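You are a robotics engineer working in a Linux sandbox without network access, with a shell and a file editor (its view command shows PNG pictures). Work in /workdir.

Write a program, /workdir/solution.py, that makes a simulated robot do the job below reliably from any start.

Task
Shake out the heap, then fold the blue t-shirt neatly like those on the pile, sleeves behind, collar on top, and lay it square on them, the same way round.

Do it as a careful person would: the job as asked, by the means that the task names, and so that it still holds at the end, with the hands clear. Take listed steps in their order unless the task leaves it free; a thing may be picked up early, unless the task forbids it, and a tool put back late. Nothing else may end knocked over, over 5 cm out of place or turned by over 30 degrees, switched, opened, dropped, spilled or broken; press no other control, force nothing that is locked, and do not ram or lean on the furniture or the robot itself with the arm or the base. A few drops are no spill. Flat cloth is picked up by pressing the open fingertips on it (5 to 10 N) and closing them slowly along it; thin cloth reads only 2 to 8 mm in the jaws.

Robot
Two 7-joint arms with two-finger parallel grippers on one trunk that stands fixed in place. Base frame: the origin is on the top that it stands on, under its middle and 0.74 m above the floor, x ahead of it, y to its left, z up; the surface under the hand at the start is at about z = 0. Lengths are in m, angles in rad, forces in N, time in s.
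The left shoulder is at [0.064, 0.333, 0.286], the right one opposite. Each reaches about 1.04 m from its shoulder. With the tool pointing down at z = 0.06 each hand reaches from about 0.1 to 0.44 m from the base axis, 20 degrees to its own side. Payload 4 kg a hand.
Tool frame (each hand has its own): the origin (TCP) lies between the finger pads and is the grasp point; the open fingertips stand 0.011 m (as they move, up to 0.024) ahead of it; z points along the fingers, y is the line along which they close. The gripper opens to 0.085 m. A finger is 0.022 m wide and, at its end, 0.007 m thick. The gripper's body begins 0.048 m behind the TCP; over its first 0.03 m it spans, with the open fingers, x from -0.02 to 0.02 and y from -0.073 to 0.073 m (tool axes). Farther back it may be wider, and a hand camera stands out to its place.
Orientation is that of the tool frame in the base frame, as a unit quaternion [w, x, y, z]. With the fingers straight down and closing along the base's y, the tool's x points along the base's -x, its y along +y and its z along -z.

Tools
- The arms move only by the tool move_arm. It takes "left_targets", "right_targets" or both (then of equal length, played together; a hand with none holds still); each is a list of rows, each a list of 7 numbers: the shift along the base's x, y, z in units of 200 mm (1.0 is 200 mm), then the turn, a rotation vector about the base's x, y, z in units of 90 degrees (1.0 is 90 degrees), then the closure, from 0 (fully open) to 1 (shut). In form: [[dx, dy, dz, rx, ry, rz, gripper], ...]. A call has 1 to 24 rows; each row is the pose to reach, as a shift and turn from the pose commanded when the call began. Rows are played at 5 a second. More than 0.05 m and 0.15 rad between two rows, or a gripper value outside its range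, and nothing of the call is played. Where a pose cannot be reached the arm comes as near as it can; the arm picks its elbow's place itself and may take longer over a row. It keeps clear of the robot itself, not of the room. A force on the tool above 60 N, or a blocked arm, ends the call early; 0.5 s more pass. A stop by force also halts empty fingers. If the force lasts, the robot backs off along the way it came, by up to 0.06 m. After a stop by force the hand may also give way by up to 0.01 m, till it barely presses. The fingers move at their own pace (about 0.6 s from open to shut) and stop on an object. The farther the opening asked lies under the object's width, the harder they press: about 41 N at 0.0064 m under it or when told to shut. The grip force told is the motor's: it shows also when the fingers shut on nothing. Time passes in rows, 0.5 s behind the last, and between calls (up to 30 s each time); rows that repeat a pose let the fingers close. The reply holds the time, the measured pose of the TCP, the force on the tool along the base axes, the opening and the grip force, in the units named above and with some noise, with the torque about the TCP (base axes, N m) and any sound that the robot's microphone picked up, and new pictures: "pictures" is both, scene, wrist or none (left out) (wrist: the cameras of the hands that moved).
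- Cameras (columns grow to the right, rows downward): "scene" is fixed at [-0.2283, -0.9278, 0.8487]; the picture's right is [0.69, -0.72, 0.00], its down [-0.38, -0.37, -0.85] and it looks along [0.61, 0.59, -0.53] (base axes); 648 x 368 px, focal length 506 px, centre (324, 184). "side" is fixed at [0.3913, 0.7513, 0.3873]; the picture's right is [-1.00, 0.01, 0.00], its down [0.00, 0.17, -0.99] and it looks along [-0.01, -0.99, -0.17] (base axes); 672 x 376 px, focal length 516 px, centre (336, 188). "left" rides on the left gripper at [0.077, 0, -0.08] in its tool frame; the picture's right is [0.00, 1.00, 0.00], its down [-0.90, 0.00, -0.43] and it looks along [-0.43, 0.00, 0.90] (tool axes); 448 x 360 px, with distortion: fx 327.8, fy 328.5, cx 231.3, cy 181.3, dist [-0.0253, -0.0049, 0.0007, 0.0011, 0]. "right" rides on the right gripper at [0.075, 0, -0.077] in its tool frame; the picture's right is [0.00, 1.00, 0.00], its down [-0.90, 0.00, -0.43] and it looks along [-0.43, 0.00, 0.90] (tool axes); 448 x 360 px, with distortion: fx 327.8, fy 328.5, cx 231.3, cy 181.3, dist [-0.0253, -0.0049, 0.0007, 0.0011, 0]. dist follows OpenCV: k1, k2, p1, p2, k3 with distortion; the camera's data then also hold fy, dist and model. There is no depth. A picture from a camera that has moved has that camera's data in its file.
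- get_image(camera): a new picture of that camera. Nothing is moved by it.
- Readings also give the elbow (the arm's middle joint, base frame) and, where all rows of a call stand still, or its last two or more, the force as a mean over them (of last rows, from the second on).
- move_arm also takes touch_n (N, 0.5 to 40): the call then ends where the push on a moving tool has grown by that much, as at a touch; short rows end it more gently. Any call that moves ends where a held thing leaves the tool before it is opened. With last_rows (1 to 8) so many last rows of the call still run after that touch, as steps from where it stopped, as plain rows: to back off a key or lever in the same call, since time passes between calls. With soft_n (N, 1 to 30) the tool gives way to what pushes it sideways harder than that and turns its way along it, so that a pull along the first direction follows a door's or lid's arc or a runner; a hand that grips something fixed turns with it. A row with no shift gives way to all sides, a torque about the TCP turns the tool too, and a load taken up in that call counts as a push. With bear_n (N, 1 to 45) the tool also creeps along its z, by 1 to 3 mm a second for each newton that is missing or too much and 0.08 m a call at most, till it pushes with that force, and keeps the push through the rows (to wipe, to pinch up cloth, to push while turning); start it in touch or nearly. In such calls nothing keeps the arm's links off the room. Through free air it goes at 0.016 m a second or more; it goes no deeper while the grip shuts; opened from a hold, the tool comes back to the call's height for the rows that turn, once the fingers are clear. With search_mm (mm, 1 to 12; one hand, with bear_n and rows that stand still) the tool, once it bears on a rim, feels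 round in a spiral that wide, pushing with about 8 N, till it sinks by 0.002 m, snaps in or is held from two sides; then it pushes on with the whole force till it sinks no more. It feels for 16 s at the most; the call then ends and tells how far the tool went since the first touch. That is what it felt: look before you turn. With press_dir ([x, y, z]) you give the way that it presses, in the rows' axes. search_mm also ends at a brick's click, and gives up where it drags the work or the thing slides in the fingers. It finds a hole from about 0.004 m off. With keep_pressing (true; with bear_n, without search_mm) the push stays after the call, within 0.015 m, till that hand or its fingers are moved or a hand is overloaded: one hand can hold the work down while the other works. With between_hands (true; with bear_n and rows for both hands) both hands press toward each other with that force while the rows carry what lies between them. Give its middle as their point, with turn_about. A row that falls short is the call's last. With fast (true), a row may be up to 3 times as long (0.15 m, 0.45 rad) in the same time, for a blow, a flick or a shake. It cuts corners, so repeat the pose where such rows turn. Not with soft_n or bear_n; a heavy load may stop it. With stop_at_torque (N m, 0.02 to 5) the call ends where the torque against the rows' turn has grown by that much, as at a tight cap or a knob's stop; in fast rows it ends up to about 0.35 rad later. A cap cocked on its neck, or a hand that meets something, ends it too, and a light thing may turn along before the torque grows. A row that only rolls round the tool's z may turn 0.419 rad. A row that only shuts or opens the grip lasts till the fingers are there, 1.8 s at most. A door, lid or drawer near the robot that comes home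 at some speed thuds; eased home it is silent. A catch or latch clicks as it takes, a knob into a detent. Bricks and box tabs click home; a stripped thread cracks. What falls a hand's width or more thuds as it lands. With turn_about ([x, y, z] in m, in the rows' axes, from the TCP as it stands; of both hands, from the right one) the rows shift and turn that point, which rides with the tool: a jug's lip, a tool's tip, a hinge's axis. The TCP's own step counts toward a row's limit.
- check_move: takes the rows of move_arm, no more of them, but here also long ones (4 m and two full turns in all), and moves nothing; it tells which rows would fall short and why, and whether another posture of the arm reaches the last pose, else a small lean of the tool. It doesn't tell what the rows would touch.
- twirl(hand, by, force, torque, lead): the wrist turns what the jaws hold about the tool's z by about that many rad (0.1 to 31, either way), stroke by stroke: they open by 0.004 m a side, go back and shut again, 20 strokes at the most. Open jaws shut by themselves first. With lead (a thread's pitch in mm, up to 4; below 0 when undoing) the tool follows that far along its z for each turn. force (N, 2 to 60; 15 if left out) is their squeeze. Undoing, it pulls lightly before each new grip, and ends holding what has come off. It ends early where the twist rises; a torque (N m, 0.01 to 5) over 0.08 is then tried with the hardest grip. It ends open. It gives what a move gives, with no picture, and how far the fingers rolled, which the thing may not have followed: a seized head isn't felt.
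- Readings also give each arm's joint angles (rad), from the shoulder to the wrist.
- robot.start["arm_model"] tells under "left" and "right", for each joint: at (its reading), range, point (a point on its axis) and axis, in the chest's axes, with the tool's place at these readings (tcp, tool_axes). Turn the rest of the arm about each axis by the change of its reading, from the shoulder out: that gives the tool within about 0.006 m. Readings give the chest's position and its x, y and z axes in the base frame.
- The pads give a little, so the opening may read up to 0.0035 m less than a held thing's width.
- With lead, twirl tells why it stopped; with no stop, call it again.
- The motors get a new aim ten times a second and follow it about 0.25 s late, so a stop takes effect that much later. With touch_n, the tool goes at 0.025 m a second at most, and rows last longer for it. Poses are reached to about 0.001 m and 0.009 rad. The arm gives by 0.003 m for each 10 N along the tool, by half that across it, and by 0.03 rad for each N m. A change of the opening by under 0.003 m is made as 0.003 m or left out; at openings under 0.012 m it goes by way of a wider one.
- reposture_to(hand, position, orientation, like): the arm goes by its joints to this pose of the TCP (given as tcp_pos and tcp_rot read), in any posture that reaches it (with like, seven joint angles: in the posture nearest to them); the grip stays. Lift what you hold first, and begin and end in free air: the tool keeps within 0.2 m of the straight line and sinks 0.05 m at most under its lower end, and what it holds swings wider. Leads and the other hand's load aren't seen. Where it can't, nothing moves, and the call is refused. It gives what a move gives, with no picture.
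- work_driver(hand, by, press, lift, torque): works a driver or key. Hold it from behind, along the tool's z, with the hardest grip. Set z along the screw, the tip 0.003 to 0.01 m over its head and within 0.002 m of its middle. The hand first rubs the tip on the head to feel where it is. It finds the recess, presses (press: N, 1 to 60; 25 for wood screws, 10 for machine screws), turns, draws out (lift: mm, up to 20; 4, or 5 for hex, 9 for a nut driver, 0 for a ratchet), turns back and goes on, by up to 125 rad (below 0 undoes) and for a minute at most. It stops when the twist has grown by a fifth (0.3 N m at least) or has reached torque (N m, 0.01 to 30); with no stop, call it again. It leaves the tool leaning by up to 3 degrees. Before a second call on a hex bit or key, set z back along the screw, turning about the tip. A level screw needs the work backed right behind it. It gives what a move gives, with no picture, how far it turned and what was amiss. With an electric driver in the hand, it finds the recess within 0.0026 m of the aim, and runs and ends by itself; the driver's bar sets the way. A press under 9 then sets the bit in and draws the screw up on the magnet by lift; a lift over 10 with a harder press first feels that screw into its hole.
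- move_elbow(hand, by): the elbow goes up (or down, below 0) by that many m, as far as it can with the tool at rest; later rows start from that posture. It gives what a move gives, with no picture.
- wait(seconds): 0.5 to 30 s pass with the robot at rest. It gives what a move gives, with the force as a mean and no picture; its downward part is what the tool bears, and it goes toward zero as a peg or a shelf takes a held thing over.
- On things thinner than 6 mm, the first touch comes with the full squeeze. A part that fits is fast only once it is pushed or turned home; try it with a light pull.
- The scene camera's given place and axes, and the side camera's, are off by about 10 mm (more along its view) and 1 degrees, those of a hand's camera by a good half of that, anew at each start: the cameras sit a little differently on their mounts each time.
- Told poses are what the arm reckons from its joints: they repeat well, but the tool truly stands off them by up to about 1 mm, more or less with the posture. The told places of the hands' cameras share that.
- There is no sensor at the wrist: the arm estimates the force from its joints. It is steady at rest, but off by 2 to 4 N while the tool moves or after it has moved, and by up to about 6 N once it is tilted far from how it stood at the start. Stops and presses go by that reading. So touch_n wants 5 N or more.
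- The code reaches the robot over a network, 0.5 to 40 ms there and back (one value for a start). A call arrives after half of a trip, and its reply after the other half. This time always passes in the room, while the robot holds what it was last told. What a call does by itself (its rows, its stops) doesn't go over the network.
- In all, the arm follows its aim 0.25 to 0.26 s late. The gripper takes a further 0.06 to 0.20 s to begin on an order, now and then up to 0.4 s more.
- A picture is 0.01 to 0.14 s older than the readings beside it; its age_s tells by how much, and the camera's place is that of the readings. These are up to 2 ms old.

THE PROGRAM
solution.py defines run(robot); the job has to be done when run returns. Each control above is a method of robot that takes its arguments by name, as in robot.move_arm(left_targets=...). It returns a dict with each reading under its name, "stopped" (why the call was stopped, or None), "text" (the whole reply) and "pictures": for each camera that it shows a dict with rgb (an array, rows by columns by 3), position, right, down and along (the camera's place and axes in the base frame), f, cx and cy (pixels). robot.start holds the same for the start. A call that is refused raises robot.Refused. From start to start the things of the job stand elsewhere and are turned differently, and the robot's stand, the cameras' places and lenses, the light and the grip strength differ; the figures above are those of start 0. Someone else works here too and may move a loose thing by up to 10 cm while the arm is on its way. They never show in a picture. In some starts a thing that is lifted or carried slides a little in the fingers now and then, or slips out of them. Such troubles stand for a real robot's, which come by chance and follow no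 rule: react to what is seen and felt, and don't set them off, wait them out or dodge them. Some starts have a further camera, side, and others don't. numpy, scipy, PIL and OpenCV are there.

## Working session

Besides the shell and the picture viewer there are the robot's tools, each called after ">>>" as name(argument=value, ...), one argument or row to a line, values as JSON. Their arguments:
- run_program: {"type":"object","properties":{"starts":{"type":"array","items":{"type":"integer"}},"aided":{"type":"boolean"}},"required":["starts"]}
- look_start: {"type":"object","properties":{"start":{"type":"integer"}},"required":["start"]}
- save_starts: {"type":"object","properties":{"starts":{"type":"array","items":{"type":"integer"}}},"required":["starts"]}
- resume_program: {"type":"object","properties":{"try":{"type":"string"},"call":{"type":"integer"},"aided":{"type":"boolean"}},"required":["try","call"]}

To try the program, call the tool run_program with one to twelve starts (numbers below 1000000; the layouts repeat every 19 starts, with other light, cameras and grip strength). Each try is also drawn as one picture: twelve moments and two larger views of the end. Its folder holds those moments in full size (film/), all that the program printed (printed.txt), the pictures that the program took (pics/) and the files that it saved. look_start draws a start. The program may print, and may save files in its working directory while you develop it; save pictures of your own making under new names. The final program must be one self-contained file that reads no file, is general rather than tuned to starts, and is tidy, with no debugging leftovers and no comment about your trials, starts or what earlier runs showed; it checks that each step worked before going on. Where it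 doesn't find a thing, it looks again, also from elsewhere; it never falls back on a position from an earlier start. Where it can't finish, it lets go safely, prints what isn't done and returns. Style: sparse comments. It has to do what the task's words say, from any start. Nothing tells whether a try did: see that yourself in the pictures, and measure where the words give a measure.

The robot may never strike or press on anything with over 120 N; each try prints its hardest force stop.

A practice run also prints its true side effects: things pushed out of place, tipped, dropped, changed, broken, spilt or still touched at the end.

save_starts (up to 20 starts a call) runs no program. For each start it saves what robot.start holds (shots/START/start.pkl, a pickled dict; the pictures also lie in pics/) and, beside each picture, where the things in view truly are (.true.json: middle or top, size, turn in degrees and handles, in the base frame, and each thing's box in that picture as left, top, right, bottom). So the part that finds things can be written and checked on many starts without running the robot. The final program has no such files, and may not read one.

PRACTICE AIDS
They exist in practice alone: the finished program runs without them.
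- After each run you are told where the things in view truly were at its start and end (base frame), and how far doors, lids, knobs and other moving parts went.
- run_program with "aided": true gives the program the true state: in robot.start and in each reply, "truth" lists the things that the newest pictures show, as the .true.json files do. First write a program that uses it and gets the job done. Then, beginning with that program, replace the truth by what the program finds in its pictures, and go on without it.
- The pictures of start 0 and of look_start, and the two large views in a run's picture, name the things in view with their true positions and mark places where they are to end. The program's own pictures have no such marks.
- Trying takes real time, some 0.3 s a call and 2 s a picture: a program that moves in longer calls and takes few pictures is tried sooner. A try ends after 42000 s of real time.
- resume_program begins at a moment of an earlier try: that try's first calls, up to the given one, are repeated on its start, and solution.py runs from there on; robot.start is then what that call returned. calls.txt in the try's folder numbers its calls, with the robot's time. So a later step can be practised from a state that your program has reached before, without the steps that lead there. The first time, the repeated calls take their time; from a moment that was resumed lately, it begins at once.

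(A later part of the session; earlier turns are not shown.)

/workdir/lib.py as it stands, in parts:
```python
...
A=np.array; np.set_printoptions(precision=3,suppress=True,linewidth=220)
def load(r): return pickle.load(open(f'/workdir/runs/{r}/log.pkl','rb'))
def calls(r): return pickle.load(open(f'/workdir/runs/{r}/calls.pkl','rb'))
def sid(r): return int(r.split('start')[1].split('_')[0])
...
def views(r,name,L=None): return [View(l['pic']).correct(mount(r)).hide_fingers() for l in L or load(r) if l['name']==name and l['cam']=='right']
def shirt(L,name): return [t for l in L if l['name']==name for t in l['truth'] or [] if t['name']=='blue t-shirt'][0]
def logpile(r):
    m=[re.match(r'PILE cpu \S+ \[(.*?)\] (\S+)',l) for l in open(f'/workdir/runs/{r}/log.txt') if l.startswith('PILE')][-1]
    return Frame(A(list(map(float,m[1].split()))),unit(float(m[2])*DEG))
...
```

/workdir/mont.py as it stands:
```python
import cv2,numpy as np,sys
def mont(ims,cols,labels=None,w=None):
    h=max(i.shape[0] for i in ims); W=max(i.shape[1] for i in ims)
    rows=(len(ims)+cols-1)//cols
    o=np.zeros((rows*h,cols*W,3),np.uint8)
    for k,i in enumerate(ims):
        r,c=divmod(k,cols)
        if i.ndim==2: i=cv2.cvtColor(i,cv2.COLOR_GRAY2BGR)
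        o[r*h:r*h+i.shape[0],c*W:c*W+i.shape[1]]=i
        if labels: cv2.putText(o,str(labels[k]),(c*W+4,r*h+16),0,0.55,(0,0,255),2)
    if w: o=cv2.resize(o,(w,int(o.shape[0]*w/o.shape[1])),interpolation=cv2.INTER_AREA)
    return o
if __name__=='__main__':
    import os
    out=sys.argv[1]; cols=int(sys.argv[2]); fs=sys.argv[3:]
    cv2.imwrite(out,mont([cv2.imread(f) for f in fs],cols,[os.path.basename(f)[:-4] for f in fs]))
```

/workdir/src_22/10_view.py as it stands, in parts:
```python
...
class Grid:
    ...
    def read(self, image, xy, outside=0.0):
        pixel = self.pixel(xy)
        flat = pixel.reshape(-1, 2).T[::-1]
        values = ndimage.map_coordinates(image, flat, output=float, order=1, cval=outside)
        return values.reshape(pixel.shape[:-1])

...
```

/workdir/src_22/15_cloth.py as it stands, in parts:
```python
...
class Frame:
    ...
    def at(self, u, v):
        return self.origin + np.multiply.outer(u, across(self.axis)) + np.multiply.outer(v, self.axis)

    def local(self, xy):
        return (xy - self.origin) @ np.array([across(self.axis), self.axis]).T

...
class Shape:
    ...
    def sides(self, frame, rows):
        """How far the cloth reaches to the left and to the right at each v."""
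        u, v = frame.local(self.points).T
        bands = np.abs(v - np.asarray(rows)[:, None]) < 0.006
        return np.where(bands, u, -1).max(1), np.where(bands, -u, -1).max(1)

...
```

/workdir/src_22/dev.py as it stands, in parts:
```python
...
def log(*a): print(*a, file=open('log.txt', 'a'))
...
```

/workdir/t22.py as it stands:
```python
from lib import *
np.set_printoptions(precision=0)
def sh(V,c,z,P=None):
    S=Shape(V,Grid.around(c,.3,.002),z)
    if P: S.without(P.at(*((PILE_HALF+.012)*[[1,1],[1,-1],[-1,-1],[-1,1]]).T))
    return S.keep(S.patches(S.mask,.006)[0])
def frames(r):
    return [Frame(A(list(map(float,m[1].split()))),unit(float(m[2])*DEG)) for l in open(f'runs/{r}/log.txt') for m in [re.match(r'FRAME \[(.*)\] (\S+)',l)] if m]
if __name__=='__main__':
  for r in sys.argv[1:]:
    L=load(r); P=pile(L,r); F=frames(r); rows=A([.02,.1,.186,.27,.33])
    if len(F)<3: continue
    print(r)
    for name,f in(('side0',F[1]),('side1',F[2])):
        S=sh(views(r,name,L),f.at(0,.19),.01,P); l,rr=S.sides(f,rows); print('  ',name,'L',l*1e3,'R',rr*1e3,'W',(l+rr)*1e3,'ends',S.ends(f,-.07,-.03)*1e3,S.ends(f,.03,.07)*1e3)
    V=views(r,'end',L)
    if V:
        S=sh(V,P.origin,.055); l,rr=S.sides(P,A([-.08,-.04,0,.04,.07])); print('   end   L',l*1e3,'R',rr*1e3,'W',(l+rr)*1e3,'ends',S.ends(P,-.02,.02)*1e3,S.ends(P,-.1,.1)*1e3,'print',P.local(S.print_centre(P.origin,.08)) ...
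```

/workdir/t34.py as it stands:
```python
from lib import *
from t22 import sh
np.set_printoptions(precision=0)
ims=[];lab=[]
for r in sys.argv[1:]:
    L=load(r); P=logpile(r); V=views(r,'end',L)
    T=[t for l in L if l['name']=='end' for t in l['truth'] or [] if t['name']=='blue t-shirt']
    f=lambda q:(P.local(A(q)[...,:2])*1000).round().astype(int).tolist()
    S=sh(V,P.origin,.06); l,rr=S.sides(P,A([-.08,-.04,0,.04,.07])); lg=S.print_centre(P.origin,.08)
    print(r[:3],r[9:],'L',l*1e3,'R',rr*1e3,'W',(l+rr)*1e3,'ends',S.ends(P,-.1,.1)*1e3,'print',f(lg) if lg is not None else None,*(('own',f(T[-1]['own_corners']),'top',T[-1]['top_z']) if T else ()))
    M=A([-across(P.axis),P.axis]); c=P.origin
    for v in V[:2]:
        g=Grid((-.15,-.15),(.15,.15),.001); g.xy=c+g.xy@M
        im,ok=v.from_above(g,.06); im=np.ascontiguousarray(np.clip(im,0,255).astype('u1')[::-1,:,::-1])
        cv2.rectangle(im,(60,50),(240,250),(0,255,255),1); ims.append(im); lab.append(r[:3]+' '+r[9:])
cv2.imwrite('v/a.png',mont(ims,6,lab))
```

```bash
cd /workdir && for r in 608 610 615 623 626; do echo == $r; grep -E "^(PLACES)" runs/022_start$r/log.txt | cut -c1-200;  awk '/^TUCK/{f=1} /FAULTS/{f=0} f' runs/022_start$r/log.txt | cut -c1-250 | head -18; done; python3 t34.py $(ls runs | grep -E "^0(1[6-9]|2[01])")
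```

```text
== 608
PLACES cpu 5.2 [-15.  10.] [('12.6', '[ 0.183 -0.036] 30.0'), ('13.5', '[0.134 0.04 ] 15.0'), ('13.6', '[ 0.134 -0.01 ] -15.0'), ('13.6', '[0.183 0.036] -30.0')]
TUCK [[19, 23, 26, 25, 17], [30, 25, 19, 20, 14]] -> [[19, 27, 27, 27, 27], [30, 38, 38, 38, 38]] strain 0.1 -> 0.0
#83 t=166.8 move_arm r13 4.0s/13 | l [0.325 0.103 0.138] F[0 2 0] w0.0504 q[ 0.7  0.2  0.2  2.4 -0.8  0.3  1.3] | r [0.38  0.004 0.137] F[-1 -3  1] w0.0504 q[ 0.3  0.6 -0.2  1.8 -0.5  0.8 -1.2] 
MOVED False
#86 t=168.8 reposture r0 2.0s/5 | l [0.325 0.103 0.138] F[ 0 -1 -2] w0.0504 q[ 0.4  0.2 -0.1  2.4 -0.5  0.3  1. ] 
#87 t=170.8 move_arm r4 2.0s/45 | l [0.325 0.102 0.026] F[ 0  1 12] w0.0524 q[ 0.2  0.7 -0.5  2.5 -0.6 -0.3  1.2] | r [0.381 0.005 0.026] F[-2 -5 13] w0.0512 q[ 0.3  0.8 -0.3  1.9 -0.6  0.6 -1. ] 
#88 t=172.4 move_arm r1 1.6s/64 | l [0.326 0.102 0.03 ] F[ 0 -1 13] w0.0076 q[ 0.2  0.7 -0.5  2.5 -0.6 -0.2  1.2] | r [0.382 0.004 0.03 ] F[-2 -2 12] w0.0060 q[ 0.3  0.8 -0.3  1.9 -0.6  0.6 -1. ] 
#89 t=174.3 move_arm r6 1.9s/77 | l [0.323 0.106 0.227] F[ 0  1 -1] w0.0071 q[ 0.1 -0.  -0.3  2.3 -0.5  0.5  1. ] | r [0.382 0.001 0.224] F[ 1 -3 -2] w0.0056 q[ 0.2  0.5 -0.3  1.7 -0.6  1.1 -1.2] 
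#90 t=177.6 move_arm r12 3.3s/135 | l [ 0.376 -0.402  0.277] F[-2  2 -2] w0.0071 q[ 1.1  1.  -0.3  0.5  0.2  1.2  0.1] | r [ 0.402 -0.525  0.275] F[ 0 -3 -1] w0.0056 q[-0.7  0.6  0.1  1.3 -0.4  1.8 -0.5] 
#93 t=180.5 move_arm r8 2.9s/135 | l [ 0.182 -0.443  0.084] F[ 1  0 -3] w0.0069 q[ 1.1  1.1 -0.4  1.   0.1  0.7  0.1] | r [ 0.198 -0.568  0.082] F[-1 -3 -1] w0.0056 q[-1.2  0.8  0.2  1.9 -0.3  1.2  0.2] 
#96 t=183.5 move_arm r3 3.0s/114 | l [ 0.181 -0.442  0.094] F[1 1 0] w0.0349 q[ 1.1  1.1 -0.4  1.   0.1  0.7  0.1] | r [ 0.196 -0.567  0.091] F[ 1 -4 -1] w0.0349 q[-1.2  0.7  0.2  1.9 -0.3  1.2  0.2] 
#97 t=184.6 move_arm r2 1.1s/28 | l [ 0.182 -0.443  0.164] F[ 0  2 -1] w0.0349 q[ 1.1  1.  -0.4  0.9  0.1  0.8  0.1] | r [ 0.196 -0.567  0.163] F[ 0 -5 -3] w0.0349 q[-1.2  0.6  0.2  1.8 -0.3  1.4  0.1] 
#98 t=190.4 move_arm r22 5.8s/19 | l [0.379 0.369 0.434] F[ 0  2 -1] w0.0000 q[-0.1  0.   0.1  1.4 -0.   1.7  0. ] | r [ 0.255 -0.461  0.391] F[0 0 2] w0.0853 q[-0.8 -0.4 -0.3  1.9  0.1  1.4 -0.8] 
#100 t=194.3 move_arm r16 3.9s/14 | l [0.378 0.369 0.434] F[-2  3  0] w0.0000 q[-0.1  0.   0.1  1.4 -0.   1.7  0. ] | r [ 0.241 -0.511  0.311] F[ 1 -1  0] w0.0853 q[-0.1 -0.2  0.9  2.  -0.2  1.3  1.8] 
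== 610
PLACES cpu 1.0 [-15.  10.] [('15.8', '[ 0.124 -0.196] 45.0'), ('17.7', '[ 0.386 -0.137] 120.0'), ('43.0', '[ 0.097 -0.03 ] 0.0'), ('49.6', '[ 0.104 -0.05 ] 15.0')]
TUCK [[16, 16, 15, 15, 11], [15, 14, 13, 13, 11]] -> [[16, 24, 24, 24, 24], [15, 23, 23, 23, 23]] strain 0.0 -> 0.0
#78 t=144.4 move_arm r24 6.5s/19 | l [ 0.225 -0.029  0.15 ] F[1 1 0] w0.0479 q[ 1.2  0.3 -0.1  2.1  0.4  0.5  2.2] | r [ 0.3   -0.125  0.147] F[-1  0 -1] w0.0512 q[ 0.9  0.3  0.5  2.1 -0.5  0.9 -0.8] 
#79 t=145.7 move_arm r1 1.3s/4 | l [ 0.22  -0.038  0.139] F[2 1 0] w0.0508 q[ 1.1  0.3 -0.1  2.2  0.4  0.5  2.3] | r [ 0.293 -0.118  0.14 ] F[0 0 0] w0.0512 q[ 0.9  0.3  0.5  2.2 -0.5  0.8 -0.9] 
MOVED False
#82 t=148.0 move_arm r4 2.3s/51 | l [ 0.221 -0.04   0.025] F[ 1  0 12] w0.0492 q[ 1.4  0.6  0.2  2.3  0.6 -0.   2.1] | r [ 0.293 -0.117  0.026] F[-2  0 16] w0.0502 q[ 0.7  0.6  0.3  2.3 -0.9  0.5 -0.4] 
#83 t=149.3 move_arm r1 1.3s/66 | l [ 0.22  -0.04   0.029] F[ 2 -2 10] w0.0069 q[ 1.4  0.6  0.2  2.3  0.6 -0.   2.1] | r [ 0.294 -0.118  0.029] F[ 2  0 16] w0.0073 q[ 0.7  0.6  0.3  2.3 -0.9  0.5 -0.4] 
#84 t=151.2 move_arm r6 1.9s/76 | l [ 0.218 -0.036  0.227] F[2 1 2] w0.0069 q[ 1.3  0.1 -0.1  2.1  0.5  0.6  2.2] | r [ 0.295 -0.12   0.227] F[-1  2  0] w0.0073 q[ 0.8  0.2  0.5  2.  -0.5  1.2 -0.9] 
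#85 t=153.2 move_arm r7 2.0s/77 | l [ 0.398 -0.185  0.28 ] F[2 0 0] w0.0069 q[1.1 0.5 0.  1.3 0.3 1.  2.5] | r [ 0.491 -0.259  0.281] F[-2  1  2] w0.0069 q[ 0.3  0.6  0.6  1.3 -0.5  1.7 -0.4] 
#88 t=156.2 move_arm r8 3.0s/143 | l [ 0.272 -0.337  0.087] F[3 2 0] w0.0069 q[ 1.2  0.9 -0.1  1.4  0.3  0.4  2.4] | r [ 0.358 -0.42   0.087] F[-2  1  0] w0.0069 q[-0.1  0.7  0.6  2.  -0.6  1.1  0.4] 
#91 t=158.4 move_arm r3 2.2s/75 | l [ 0.272 -0.338  0.095] F[2 2 1] w0.0347 q[ 1.2  0.8 -0.1  1.4  0.3  0.4  2.4] | r [ 0.357 -0.419  0.094] F[ 0 -2  0] w0.0347 q[-0.1  0.6  0.6  2.  -0.6  1.1  0.3] 
#92 t=159.3 move_arm r2 0.9s/27 | l [ 0.272 -0.337  0.167] F[1 2 1] w0.0347 q[ 1.2  0.7 -0.2  1.4  0.2  0.6  2.4] | r [ 0.357 -0.42   0.169] F[ 0 -1  0] w0.0347 q[-0.1  0.5  0.6  1.9 -0.5  1.3  0.2] 
#93 t=165.0 move_arm r23 5.7s/25 | l [0.258 0.194 0.422] F[2 0 1] w0.0000 q[ 1.3 -0.2  0.5  1.6  0.1  1.7 -0.1] | r [ 0.344 -0.305  0.382] F[-1 -4  0] w0.0809 q[ 0.6 -0.2  0.2  1.8  0.3  1.4 -1.2] 
#94 t=166.3 move_arm r1 1.3s/5 | l [0.245 0.21  0.434] F[1 0 1] w0.0000 q[ 1.3 -0.3  0.5  1.6  0.1  1.7 -0.2] | r [ 0.344 -0.301  0.391] F[-2 -2 -1] w0.0848 q[ 0.6 -0.2  0.1  1.8  0.3  1.4 -1.2] 
#96 t=168.5 move_arm r8 2.2s/8 | l [0.245 0.21  0.434] F[0 0 1] w0.0000 q[ 1.3 -0.3  0.5  1.6  0.1  1.7 -0.2] | r [ 0.348 -0.326  0.351] F[-2 -3  4] w0.0848 q[ 0.8 -0.4  0.6  2.   0.2  1.2 -0. ] 
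#97 t=171.6 reposture r0 3.1s/11 | r [ 0.348 -0.325  0.351] F[-1 -4  2] w0.0848 q[-0.1 -0.3  0.   2.  -0.1  1.1  0.4] 
#98 t=173.8 move_arm r8 2.2s/8 | l [0.245 0.21  0.434] F[0 0 1] w0.0000 q[ 1.3 -0.3  0.5  1.6  0.1  1.7 -0.2] | r [ 0.354 -0.351  0.311] F[-1 -2  1] w0.0848 q[ 0.  -0.   0.4  1.9 -0.3  1.3  1.8] 
== 615
PLACES cpu 4.0 [10. 20.] [('9.1', '[ 0.183 -0.024] -30.0'), ('9.3', '[ 0.134 -0.04 ] -15.0'), ('10.0', '[ 0.158 -0.09 ] 0.0'), ('13.4', '[0.214 0.046] -45.0')]
TUCK [[34, 32, 42, 41, 31], [13, 14, 12, 12, 14]] -> [[34, 42, 42, 42, 42], [13, 21, 21, 21, 21]] strain 0.1 -> 0.0
#81 t=165.3 move_arm r11 3.7s/11 | l [ 0.334 -0.01   0.162] F[-1  0  1] w0.0464 q[ 0.2  0.4 -0.4  2.1 -0.7  0.5  1.7] | r [ 0.331 -0.16   0.155] F[-1  0  0] w0.0528 q[ 1.1  0.2  0.9  2.3 -0.6  0.7 -1.5] 
#82 t=167.1 reposture r0 1.8s/5 | l [ 0.335 -0.01   0.162] F[ 0 -2  1] w0.0464 q[ 0.6  0.4  0.   2.1 -0.9  0.6  1.9] 
#83 t=168.4 move_arm r1 1.3s/4 | l [ 0.333 -0.036  0.136] F[-1 -1  1] w0.0504 q[ 0.5  0.5 -0.1  2.1 -1.   0.6  2.1] | r [ 0.306 -0.146  0.139] F[-1  0  1] w0.0499 q[ 1.1  0.2  0.8  2.4 -0.7  0.6 -1.5] 
MOVED False
#86 t=169.9 reposture r0 1.5s/4 | l [ 0.334 -0.037  0.136] F[-1 -1  2] w0.0504 q[ 0.7  0.5  0.1  2.1 -1.1  0.7  2.1] 
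#87 t=170.7 reposture r0 0.8s/2 | l [ 0.333 -0.037  0.136] F[-1 -1  2] w0.0504 q[ 0.7  0.5  0.1  2.1 -1.1  0.7  2.1] 
#88 t=172.3 move_arm r4 1.6s/22 | l [ 0.334 -0.037  0.025] F[-2  0  9] w0.0504 q[ 0.5  0.8 -0.   2.1 -1.5  0.6  2.7] | r [ 0.306 -0.146  0.025] F[-2  0 17] w0.0509 q[ 0.8  0.6  0.4  2.5 -1.7  0.4 -0.5] 
#89 t=174.0 move_arm r1 1.7s/81 | l [ 0.335 -0.035  0.028] F[-1 -1 10] w0.0056 q[ 0.5  0.8 -0.   2.1 -1.5  0.6  2.7] | r [ 0.308 -0.146  0.028] F[ 2 -1 14] w0.0064 q[ 0.8  0.6  0.4  2.5 -1.6  0.4 -0.6] 
#90 t=176.2 move_arm r6 2.2s/87 | l [ 0.334 -0.032  0.223] F[0 0 0] w0.0056 q[ 0.5  0.3  0.1  2.1 -1.1  0.9  2.1] | r [ 0.304 -0.149  0.228] F[-1  0 -1] w0.0061 q[ 1.1 -0.1  0.7  2.3 -0.3  0.7 -2. ] 
#91 t=178.9 move_arm r6 2.7s/105 | l [ 0.466 -0.2    0.274] F[ 0 -2  0] w0.0056 q[ 0.8  0.5  0.2  1.5 -0.9  0.7  1.4] | r [ 0.475 -0.324  0.279] F[-2  0  0] w0.0061 q[ 0.4  0.4  0.9  1.7 -0.7  1.4 -0.8] 
#92 t=181.5 move_arm r6 2.6s/104 | l [ 0.598 -0.378  0.275] F[ 1 -2 -1] w0.0056 q[ 1.   1.1  0.6  0.5 -0.7  0.9  0.4] | r [ 0.645 -0.493  0.279] F[-2  0 -1] w0.0061 q[-0.3  1.   0.7  0.5 -0.9  2.  -0.7] 
#95 t=184.4 move_arm r7 2.9s/119 | l [ 0.431 -0.448  0.118] F[ 1 -2 -1] w0.0056 q[ 1.4  1.1  0.7  1.  -0.7  0.5  0.3] | r [ 0.477 -0.563  0.123] F[0 1 2] w0.0061 q[-0.4  0.8  0.6  1.5 -0.7  1.4 -0. ] 
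#96 t=186.0 move_arm r1 1.6s/82 | l [ 0.408 -0.457  0.081] F[ 1 -2  1] w0.0056 q[ 1.5  1.2  0.7  1.  -0.7  0.4  0.3] | r [ 0.455 -0.573  0.085] F[-2  1  1] w0.0061 q[-0.4  0.9  0.6  1.5 -0.7  1.3  0.1] 
#99 t=187.4 move_arm r3 1.4s/59 | l [ 0.407 -0.458  0.09 ] F[1 0 0] w0.0355 q[ 1.5  1.2  0.7  1.  -0.7  0.4  0.3] | r [ 0.455 -0.574  0.093] F[-2  0  0] w0.0347 q[-0.4  0.8  0.6  1.5 -0.7  1.3  0.1] 
#100 t=189.1 move_arm r2 1.7s/31 | l [ 0.408 -0.459  0.162] F[ 0 -1 -1] w0.0355 q[ 1.5  1.1  0.7  0.9 -0.7  0.5  0.3] | r [ 0.455 -0.573  0.165] F[1 0 1] w0.0347 q[-0.4  0.7  0.6  1.5 -0.7  1.4 -0. ] 
#101 t=193.2 move_arm r15 4.1s/12 | l [0.335 0.135 0.385] F[1 1 0] w0.0056 q[ 1.8 -0.2  1.   1.7  0.2  1.4 -0.2] | r [ 0.486 -0.485  0.351] F[-2  2 -2] w0.0765 q[ 0.3  0.3  0.8  1.5 -0.1  1.3 -0.6] 
#102 t=197.0 reposture r0 3.8s/11 | l [0.335 0.135 0.386] F[ 0 -1 -1] w0.0056 q[ 0.8 -0.1  0.1  1.7  0.   1.4 -0. ] 
== 623
PLACES cpu 5.5 [10. 30.] [('9.0', '[ 0.134 -0.01 ] -15.0'), ('9.1', '[0.157 0.03 ] 0.0'), ('9.8', '[ 0.164 -0.05 ] 15.0'), ('10.2', '[0.183 0.006] -30.0')]
TUCK [[31, 37, 59, 59, 37], [10, 10, 10, 10, 10]] -> [[31, 39, 59, 59, 59], [10, 18, 38, 38, 38]] strain 0.4 -> 0.0
#85 t=170.1 move_arm r18 6.1s/17 | l [ 0.334 -0.001  0.136] F[1 1 1] w0.0508 q[ 0.8  0.5  0.4  2.1 -1.1  0.8 -0.9] | r [ 0.308 -0.108  0.14 ] F[0 0 0] w0.0504 q[ 0.7  0.2  0.1  2.3 -0.3  0.5 -2.2] 
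MOVED False
#88 t=172.3 move_arm r4 2.2s/52 | l [ 0.335 -0.002  0.027] F[ 1 -2 10] w0.0500 q[ 0.7  0.8  0.3  2.2 -1.5  0.7 -0.4] | r [ 0.309 -0.107  0.026] F[ 0  0 14] w0.0500 q[ 0.5  0.6 -0.1  2.4 -0.5  0.1 -1.9] 
#89 t=173.6 move_arm r1 1.3s/63 | l [ 0.334 -0.001  0.029] F[-2 -1 15] w0.0080 q[ 0.7  0.7  0.3  2.2 -1.5  0.7 -0.4] | r [ 0.309 -0.108  0.029] F[ 0 -1 16] w0.0076 q[ 0.5  0.6 -0.1  2.4 -0.5  0.1 -1.9] 
#90 t=176.0 move_arm r6 2.4s/98 | l [0.332 0.004 0.223] F[ 0  0 -1] w0.0076 q[ 0.7  0.2  0.4  2.2 -1.1  0.8 -1. ] | r [ 0.307 -0.111  0.227] F[1 1 2] w0.0076 q[ 0.6  0.   0.1  2.2 -0.3  0.8 -2.1] 
#91 t=179.7 move_arm r15 3.7s/143 | l [ 0.374 -0.592  0.265] F[ 1 -2  2] w0.0076 q[ 1.3  1.2  0.6  0.5 -1.1  0.6 -2.2] | r [ 0.32  -0.71   0.271] F[2 1 2] w0.0076 q[-0.9  0.8  0.7  1.2 -0.8  1.9 -0.5] 
#94 t=181.4 move_arm r4 1.7s/68 | l [ 0.298 -0.544  0.172] F[ 1 -3  2] w0.0076 q[ 1.1  1.1 -0.2  1.  -1.3  0.2 -1.3] | r [ 0.239 -0.66   0.179] F[2 2 1] w0.0076 q[-1.   0.7  0.7  1.7 -0.7  1.6 -0.2] 
#95 t=182.7 reposture r0 1.3s/53 | l [ 0.298 -0.543  0.172] F[-1 -1  1] w0.0076 q[ 1.2  1.1 -0.   1.  -1.5  0.3 -1.2] 
#96 t=184.1 move_arm r3 1.4s/58 | l [ 0.23  -0.498  0.111] F[ 0 -3  2] w0.0071 q[ 1.2  1.1 -0.   1.3 -2.1  0.4 -0.5] | r [ 0.165 -0.613  0.116] F[2 0 1] w0.0076 q[-1.2  0.7  0.7  2.  -0.7  1.4  0.1] 
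#97 t=184.8 move_arm r1 0.7s/37 | l [ 0.21  -0.485  0.075] F[ 0 -2  2] w0.0076 q[ 1.2  1.1 -0.   1.3 -2.1  0.5 -0.5] | r [ 0.143 -0.6    0.079] F[1 0 3] w0.0076 q[-1.3  0.8  0.6  2.  -0.8  1.3  0.3] 
#100 t=186.9 move_arm r3 2.1s/68 | l [ 0.211 -0.485  0.086] F[2 1 1] w0.0357 q[ 1.2  1.1 -0.1  1.3 -2.1  0.5 -0.5] | r [ 0.143 -0.6    0.089] F[ 0 -2  2] w0.0349 q[-1.3  0.8  0.7  2.  -0.8  1.3  0.3] 
#101 t=188.3 move_arm r3 1.4s/37 | l [ 0.213 -0.486  0.154] F[1 2 1] w0.0357 q[ 1.2  1.  -0.1  1.3 -1.6  0.5 -0.9] | r [ 0.144 -0.599  0.161] F[0 0 1] w0.0349 q[-1.2  0.6  0.7  2.  -0.6  1.4  0.1] 
#102 t=193.4 move_arm r19 5.1s/16 | l [0.367 0.24  0.434] F[ 0 -1 -2] w0.0000 q[ 0.6  0.   0.4  1.4 -0.   1.7  0. ] | r [ 0.258 -0.562  0.391] F[ 2 -2  1] w0.0853 q[-0.3 -0.1  0.2  1.7  0.3  1.5 -1.6] 
#104 t=196.8 move_arm r10 3.4s/10 | l [0.367 0.24  0.434] F[ 0 -1 -2] w0.0000 q[ 0.6  0.   0.4  1.4 -0.   1.7  0. ] | r [ 0.231 -0.578  0.341] F[0 0 2] w0.0853 q[-0.1 -0.3  0.6  2.   0.2  1.1 -0.1] 
#105 t=199.9 reposture r0 3.1s/11 | r [ 0.23  -0.578  0.341] F[-1  1  1] w0.0853 q[-1.  -0.2  0.   2.  -0.1  1.1  0.3] 
#106 t=201.6 move_arm r6 1.7s/6 | l [0.367 0.24  0.434] F[ 0 -1 -2] w0.0000 q[ 0.6  0.   0.4  1.4 -0.   1.7  0. ] | r [ 0.214 -0.588  0.311] F[0 0 2] w0.0853 q[-0.9 -0.1  0.4  2.  -0.3  1.2  1.4] 
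== 626
PLACES cpu 5.3 [-40.  10.] [('18.4', '[0.183 0.036] -30.0'), ('19.7', '[ 0.158 -0.06 ] 0.0'), ('19.8', '[ 0.134 -0.01 ] -15.0'), ('20.5', '[0.214 0.046] -45.0')]
TUCK [[32, 27, 24, 23, 17], [16, 20, 21, 21, 13]] -> [[32, 40, 40, 40, 40], [16, 24, 24, 24, 24]] strain 0.1 -> 0.0
#85 t=167.7 move_arm r16 4.9s/15 | l [ 0.301 -0.008  0.197] F[-1  1  0] w0.0399 q[ 1.3  0.4  0.9  2.  -0.9  1.1  2. ] | r [ 0.36  -0.235  0.178] F[ 0  1 -1] w0.0571 q[-2.  -0.9 -1.3  2.1 -1.   1.5 -0.5] 
#86 t=173.9 reposture r0 6.2s/18 | r [ 0.36  -0.235  0.178] F[0 1 1] w0.0571 q[ 0.1  0.2 -0.   2.2 -0.3  0.8 -1.5] 
#87 t=175.4 move_arm r4 1.5s/5 | l [ 0.374 -0.014  0.137] F[-1  1 -1] w0.0500 q[ 1.   0.7  0.7  1.8 -1.1  1.2  2.4] | r [ 0.316 -0.112  0.139] F[ 0  0 -1] w0.0520 q[ 0.6  0.2  0.   2.4 -0.5  0.3 -2.2] 
MOVED False
#90 t=178.4 reposture r0 3.0s/7 | l [ 0.374 -0.015  0.137] F[-1  1  0] w0.0500 q[ 0.5  0.6 -0.   1.8 -0.7  0.9  2.1] 
#91 t=179.7 move_arm r4 1.3s/20 | l [ 0.374 -0.015  0.027] F[-3  2 12] w0.0512 q[ 0.4  0.8 -0.1  1.9 -0.8  0.7  2.4] | r [ 0.316 -0.111  0.026] F[-1 -2 14] w0.0503 q[ 0.2  0.6 -0.5  2.5 -0.7 -0.2 -1.9] 
#92 t=181.3 move_arm r1 1.6s/63 | l [ 0.376 -0.014  0.03 ] F[-2  3 14] w0.0068 q[ 0.4  0.8 -0.1  1.9 -0.8  0.7  2.4] | r [ 0.317 -0.111  0.029] F[-2  2 13] w0.0065 q[ 0.2  0.6 -0.5  2.5 -0.7 -0.2 -1.9] 
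#93 t=183.2 move_arm r6 1.9s/88 | l [ 0.376 -0.011  0.224] F[ 0  1 -2] w0.0065 q[ 0.4  0.5 -0.   1.7 -0.7  1.2  2.1] | r [ 0.314 -0.116  0.227] F[2 1 0] w0.0065 q[ 0.5 -0.1 -0.   2.3 -0.4  0.6 -2.3] 
#94 t=186.6 move_arm r11 3.4s/134 | l [ 0.263 -0.379  0.278] F[-2  0 -1] w0.0053 q[ 1.5  0.6  0.4  1.3 -0.5  0.6  0.5] | r [ 0.292 -0.5    0.281] F[-2  1 -1] w0.0065 q[-0.2  0.3  0.8  1.8 -0.3  1.6 -0.2] 
#95 t=188.4 reposture r0 1.8s/63 | r [ 0.292 -0.501  0.281] F[-1  2 -1] w0.0065 q[-0.5  0.3  0.4  1.8 -0.3  1.5 -0.3] 
#96 t=190.2 reposture r0 1.8s/63 | r [ 0.292 -0.5    0.281] F[ 0  1 -1] w0.0065 q[-0.8  0.3  0.   1.7 -0.2  1.5 -0.4] 
#97 t=190.9 move_arm r1 0.7s/31 | l [ 0.252 -0.414  0.278] F[-4  2 -1] w0.0053 q[ 1.5  0.7  0.4  1.2 -0.5  0.6  0.3] | r [ 0.29  -0.533  0.281] F[-1  1 -1] w0.0065 q[-0.9  0.3  0.   1.7 -0.2  1.6 -0.3] 
#100 t=193.4 move_arm r9 2.5s/109 | l [ 0.079 -0.479  0.081] F[2 1 0] w0.0044 q[ 1.1  1.3 -0.4  0.8 -0.8  0.8  1.1] | r [ 0.091 -0.598  0.087] F[0 0 1] w0.0065 q[-1.4  0.6  0.2  2.  -0.2  1.   0.4] 
#103 t=195.0 move_arm r3 1.6s/67 | l [ 0.076 -0.479  0.099] F[ 0  1 -1] w0.0355 q[ 1.1  1.3 -0.4  0.9 -0.8  0.8  1.1] | r [ 0.091 -0.598  0.096] F[0 2 0] w0.0352 q[-1.4  0.6  0.2  2.  -0.2  1.   0.4] 
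#104 t=196.1 move_arm r2 1.1s/27 | l [ 0.076 -0.478  0.159] F[ 0  0 -1] w0.0355 q[ 1.1  1.2 -0.4  0.9 -0.8  0.9  1. ] | r [ 0.091 -0.598  0.169] F[-1  1 -1] w0.0352 q[-1.4  0.4  0.2  1.9 -0.1  1.3  0.4] 
#105 t=200.9 move_arm r19 4.8s/15 | l [0.086 0.112 0.434] F[0 1 1] w0.0000 q[ 1.  -0.2 -0.3  1.6 -0.1  1.7  0.1] | r [ 0.163 -0.491  0.391] F[-1 -1  0] w0.0852 q[-1.4 -0.4 -0.5  1.9  0.1  1.5 -1.1] 
#107 t=202.6 reposture r0 1.7s/6 | r [ 0.163 -0.491  0.391] F[ 0 -1 -1] w0.0852 q[-1.1 -0.4 -0.3  1.9  0.2  1.5 -1.3] 
016 596 L [79. 76. 83. 89. 92.] R [75. 82. 90. 92. 93.] W [154. 158. 172. 180. 185.] ends [-102.   86.] print [0, -22] own [[26, 70], [-48, 55], [-13, 21], [8, 13]] top 0.085
017 596 L [79. 78. 85. 89. 83.] R [79. 83. 90. 98. 93.] W [158. 162. 174. 187. 176.] ends [-103.   82.] print [-7, -20] own [[44, 67], [-25, 54], [-21, 28], [-3, 25]] top 0.083
018 589 L [ 81.  85.  94. 100.  96.] R [74. 77. 81. 83. 83.] W [155. 162. 175. 183. 179.] ends [-105.   97.] print [4, -9] own [[54, 60], [-24, 45], [-3, 43], [11, 37]] top 0.078
019 589 L [76. 79. 85. 87. 82.] R [74. 79. 82. 84. 81.] W [149. 158. 167. 171. 164.] ends [-103.   96.] print [2, -10] own [[32, 51], [-20, 27], [0, 30], [28, 19]] top 0.086
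020 596 L [78. 76. 81. 87. 87.] R [ 77.  85.  91.  99. 100.] W [155. 161. 172. 186. 187.] ends [-102.   86.] print [-9, -19] own [[60, 78], [-30, 45], [-12, 28], [10, 23]] top 0.081
021 589 L [82. 79. 78. 80. 72.] R [74. 77. 83. 85. 86.] W [155. 155. 160. 166. 159.] ends [-103.  104.] print [-5, -7] own [[25, 50], [-13, 35], [8, 34], [19, 30]] top 0.084
```

View /workdir/v/a.png

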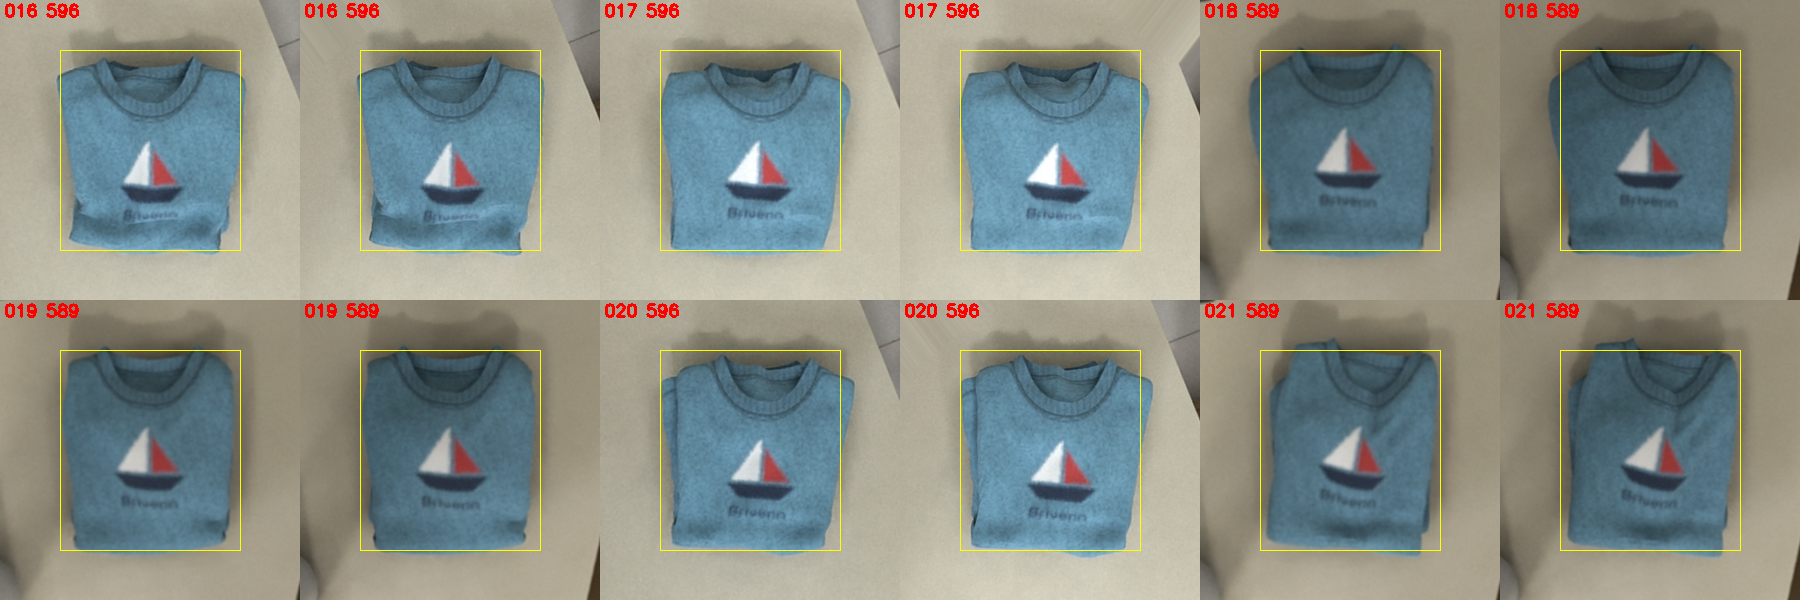

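```bash
cd /workdir && cat > t54.py <<'EOF'
from lib import *
from t22 import sh,frames
np.set_printoptions(precision=0)
for r in sys.argv[1:]:
    L=load(r); F=frames(r); rows=A([.02,.1,.186,.27,.33])
    if len(F)<3: continue
    f=F[2]; S=sh(views(r,'side1',L),f.at(0,.19),.01,logpile(r)); l,rr=S.sides(f,rows)
    T=shirt(L,'side1') if L[-1]['truth'] is not None else None
    C=calls(r); 
    w=[l_ for l_ in open(f'runs/{r}/log.txt').read().split('ACTION end')[1].split('\n') if ' r1 ' in l_ and 'w0.00' in l_ and '0.02' in l_]
    print(r[:3],r[9:],'L',l*1e3,'R',rr*1e3,'W',(l+rr)*1e3,'own',(f.local(A(T['own_corners'])[:,:2])*1e3).round().astype(int).tolist() if T else '',re.findall(r'w0.00\d\d',w[0]) if w else '')
EOF
python3 t54.py 015_start589 015_start596 $(ls runs | grep ^022)
```

```text
015 589 L [70. 69. 71. 74. 77.] R [67. 71. 75. 77. 77.] W [136. 141. 146. 151. 155.] own [[19, 9], [-3, 14], [8, 292], [25, 307]] ['w0.0064', 'w0.0064']
015 596 L [76. 78. 78. 78. 76.] R [73. 75. 75. 77. 71.] W [150. 152. 153. 154. 147.] own [[29, 1], [-15, 0], [0, 294], [32, 296]] ['w0.0068', 'w0.0060']
022 608 L [74. 71. 71. 70. 71.] R [73. 76. 76. 77. 76.] W [148. 147. 147. 147. 147.] own [[52, 10], [-30, 7], [0, 279], [29, 305]] 
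022 609 L [76. 77. 75. 75. 78.] R [76. 77. 78. 77. 75.] W [152. 153. 153. 152. 153.] own [[18, 4], [-15, 5], [-11, 286], [21, 307]] ['w0.0071', 'w0.0075']
022 610 L [82. 83. 83. 82. 86.] R [72. 71. 73. 72. 71.] W [153. 154. 156. 155. 157.] own [[33, 7], [-20, 14], [10, 311], [16, 309]] ['w0.0069', 'w0.0073']
022 611 L [70. 72. 70. 69. 72.] R [80. 77. 77. 77. 74.] W [150. 149. 147. 147. 146.] own [[14, -1], [-27, 6], [-24, 283], [22, 291]] ['w0.0086', 'w0.0086']
022 614 L [76. 75. 78. 77. 80.] R [66. 69. 70. 73. 73.] W [142. 144. 148. 150. 152.] own [[27, 6], [-5, 8], [-18, 285], [16, 315]] ['w0.0064']
022 615 L [72. 72. 71. 72. 73.] R [85. 77. 77. 78. 77.] W [158. 149. 148. 150. 151.] own [[20, 0], [-34, 16], [-19, 288], [28, 300]] ['w0.0056', 'w0.0064']
022 617 L [75. 76. 75. 74. 77.] R [78. 76. 74. 76. 74.] W [153. 152. 149. 150. 152.] own [[18, 0], [-25, 6], [-17, 278], [19, 303]] ['w0.0062', 'w0.0062']
022 620 L [74. 74. 72. 72. 72.] R [77. 76. 75. 75. 74.] W [150. 150. 147. 147. 146.] own [[23, 2], [-14, 4], [-7, 287], [19, 306]] ['w0.0068', 'w0.0076']
022 623 L [79. 80. 78. 77. 79.] R [75. 73. 73. 72. 69.] W [154. 153. 151. 149. 148.] own [[20, 4], [-17, 3], [-18, 284], [28, 300]] ['w0.0080', 'w0.0076']
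022 626 L [79. 81. 78. 80. 77.] R [70. 70. 71. 69. 66.] W [149. 151. 149. 149. 143.] own [[50, -2], [-10, 6], [16, 281], [51, 294]] ['w0.0068', 'w0.0065']
022 633 L [80. 77. 74. 73. 75.] R [84. 85. 82. 81. 82.] W [164. 162. 156. 154. 156.] own [[36, 1], [-42, 8], [9, 290], [30, 301]] ['w0.0040']
```

```bash
cd /workdir && cat > t55.py <<'EOF'
from lib import *
from t22 import sh,frames
np.set_printoptions(precision=0)
for r in sys.argv[1:]:
    L=load(r); F=frames(r)
    if len(F)<3: continue
    out=[]
    for name,f in(('s2',F[0]),('side0',F[1]),('side1',F[2])):
        T=shirt(L,name); q=(f.local(A(T['own_corners'])[:,:2])*1e3).round().astype(int)
        S=sh(views(r,name,L),f.at(0,.19),.008,logpile(r)); l,rr=S.sides(f,A([.03,.15]))
        out.append('%s hem %4d %4d sl %4d %4d edge %4d %4d'%(name,*q[:,0],l[0]*1e3,-rr[0]*1e3))
    print(r[:3],r[9:],'%2d'%(sid(r)%19),' | '.join(out))
EOF
python3 t55.py $(ls runs | grep -E "^(015|022)")
```

```text
015 589  0 s2 hem  148 -139 sl -169  149 edge  146 -144 | side0 hem  151    2 sl   32  158 edge  148  -63 | side1 hem   19   -3 sl    8   25 edge   69  -67
015 590  1 s2 hem  142 -129 sl -195  165 edge  143 -145 | side0 hem  144    8 sl   22  190 edge  147  -55 | side1 hem   11   -4 sl    7   15 edge   72  -64
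015 592  3 s2 hem  144 -142 sl -149  157 edge  139 -144 | side0 hem  152    5 sl   17  179 edge  147  -58 | side1 hem    3  -18 sl  -13   11 edge   68  -72
015 593  4 s2 hem  145 -144 sl -156  150 edge  143 -142 | side0 hem  143   -9 sl   24  171 edge  142  -65 | side1 hem   25  -27 sl   -3   13 edge   73  -80
015 596  7 s2 hem  198   59 sl -202  -20 edge  121 -197 | side0 hem  142   -1 sl   26  185 edge  140  -66 | side1 hem   29  -15 sl    0   32 edge   77  -73
015 597  8 s2 hem  148 -138 sl -150  169 edge  144 -142 | side0 hem  149    1 sl   14  195 edge  143  -67 | side1 hem   25  -11 sl  -11   23 edge   72  -71
015 598  9 s2 hem  150 -124 sl -149  151 edge  146 -137 | side0 hem  148   -8 sl   21  175 edge  146  -58 | side1 hem   18  -26 sl   -5   33 edge   73  -77
015 601 12 s2 hem  145 -128 sl -152  159 edge  144 -142 | side0 hem  144  -14 sl   11  186 edge  144  -62 | side1 hem   20  -23 sl  -11   31 edge   74  -74
015 604 15 s2 hem  137 -147 sl -146  160 edge  140 -145 | side0 hem  143    7 sl   -1  185 edge  146  -63 | side1 hem   30   -9 sl  -21   25 edge   77  -70
015 605 16 s2 hem  142 -147 sl -156  148 edge  142 -144 | side0 hem  146   -2 sl   20  167 edge  146  -62 | side1 hem   18  -11 sl   -1   50 edge   75  -69
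015 606 17 s2 hem -143  149 sl  179 -120 edge  147 -136 | side0 hem  151  -13 sl   38  190 edge  148  -61 | side1 hem   12  -35 sl   13   20 edge   70  -74
015 607 18 s2 hem  143 -141 sl -146  165 edge  143 -143 | side0 hem  143   -1 sl   17  189 edge  142  -63 | side1 hem   28  -16 sl   -5   16 edge   71  -76
022 608  0 s2 hem  131 -142 sl -155  174 edge  144 -140 | side0 hem  139  -13 sl   20  199 edge  147  -59 | side1 hem   52  -30 sl    0   29 edge   75  -74
022 609  1 s2 hem  148 -141 sl -178  153 edge  144 -142 | side0 hem  150    3 sl   13  173 edge  145  -63 | side1 hem   18  -15 sl  -11   21 edge   75  -76
022 610  2 s2 hem  141 -133 sl -162  167 edge  140 -142 | side0 hem  146  -20 sl   28  187 edge  143  -67 | side1 hem   33  -20 sl   10   16 edge   82  -72
022 611  3 s2 hem  141 -134 sl -149  160 edge  143 -144 | side0 hem  145   -2 sl    5  190 edge  146  -67 | side1 hem   14  -27 sl  -24   22 edge   71  -79
022 614  6 s2 hem  145 -130 sl -148  132 edge  138 -139 | side0 hem  151   10 sl    4  125 edge  146  -61 | side1 hem   27   -5 sl  -18   16 edge   76  -65
022 615  7 s2 hem  147 -124 sl -151  163 edge  143 -143 | side0 hem  149  -15 sl    7  189 edge  144  -66 | side1 hem   20  -34 sl  -19   28 edge   72  -83
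022 617  9 s2 hem  143 -138 sl -150  168 edge  142 -143 | side0 hem  146    2 sl    9  192 edge  146  -60 | side1 hem   18  -25 sl  -17   19 edge   75  -77
022 620 12 s2 hem  146 -128 sl -157  219 edge  141 -141 | side0 hem  147   11 sl   17  220 edge  144  -60 | side1 hem   23  -14 sl   -7   19 edge   73  -76
022 623 15 s2 hem  148 -134 sl -158  152 edge  141 -141 | side0 hem  151    4 sl    2  173 edge  145  -64 | side1 hem   20  -17 sl  -18   28 edge   79  -75
022 626 18 s2 hem  144 -132 sl -156  166 edge  143 -143 | side0 hem  147   -9 sl   27  192 edge  145  -63 | side1 hem   50  -10 sl   16   51 edge   78  -70
022 633  6 s2 hem  146 -143 sl -145  158 edge  141 -140 | side0 hem  147  -18 sl   34  185 edge  140  -71 | side1 hem   36  -42 sl    9   30 edge   79  -84
```

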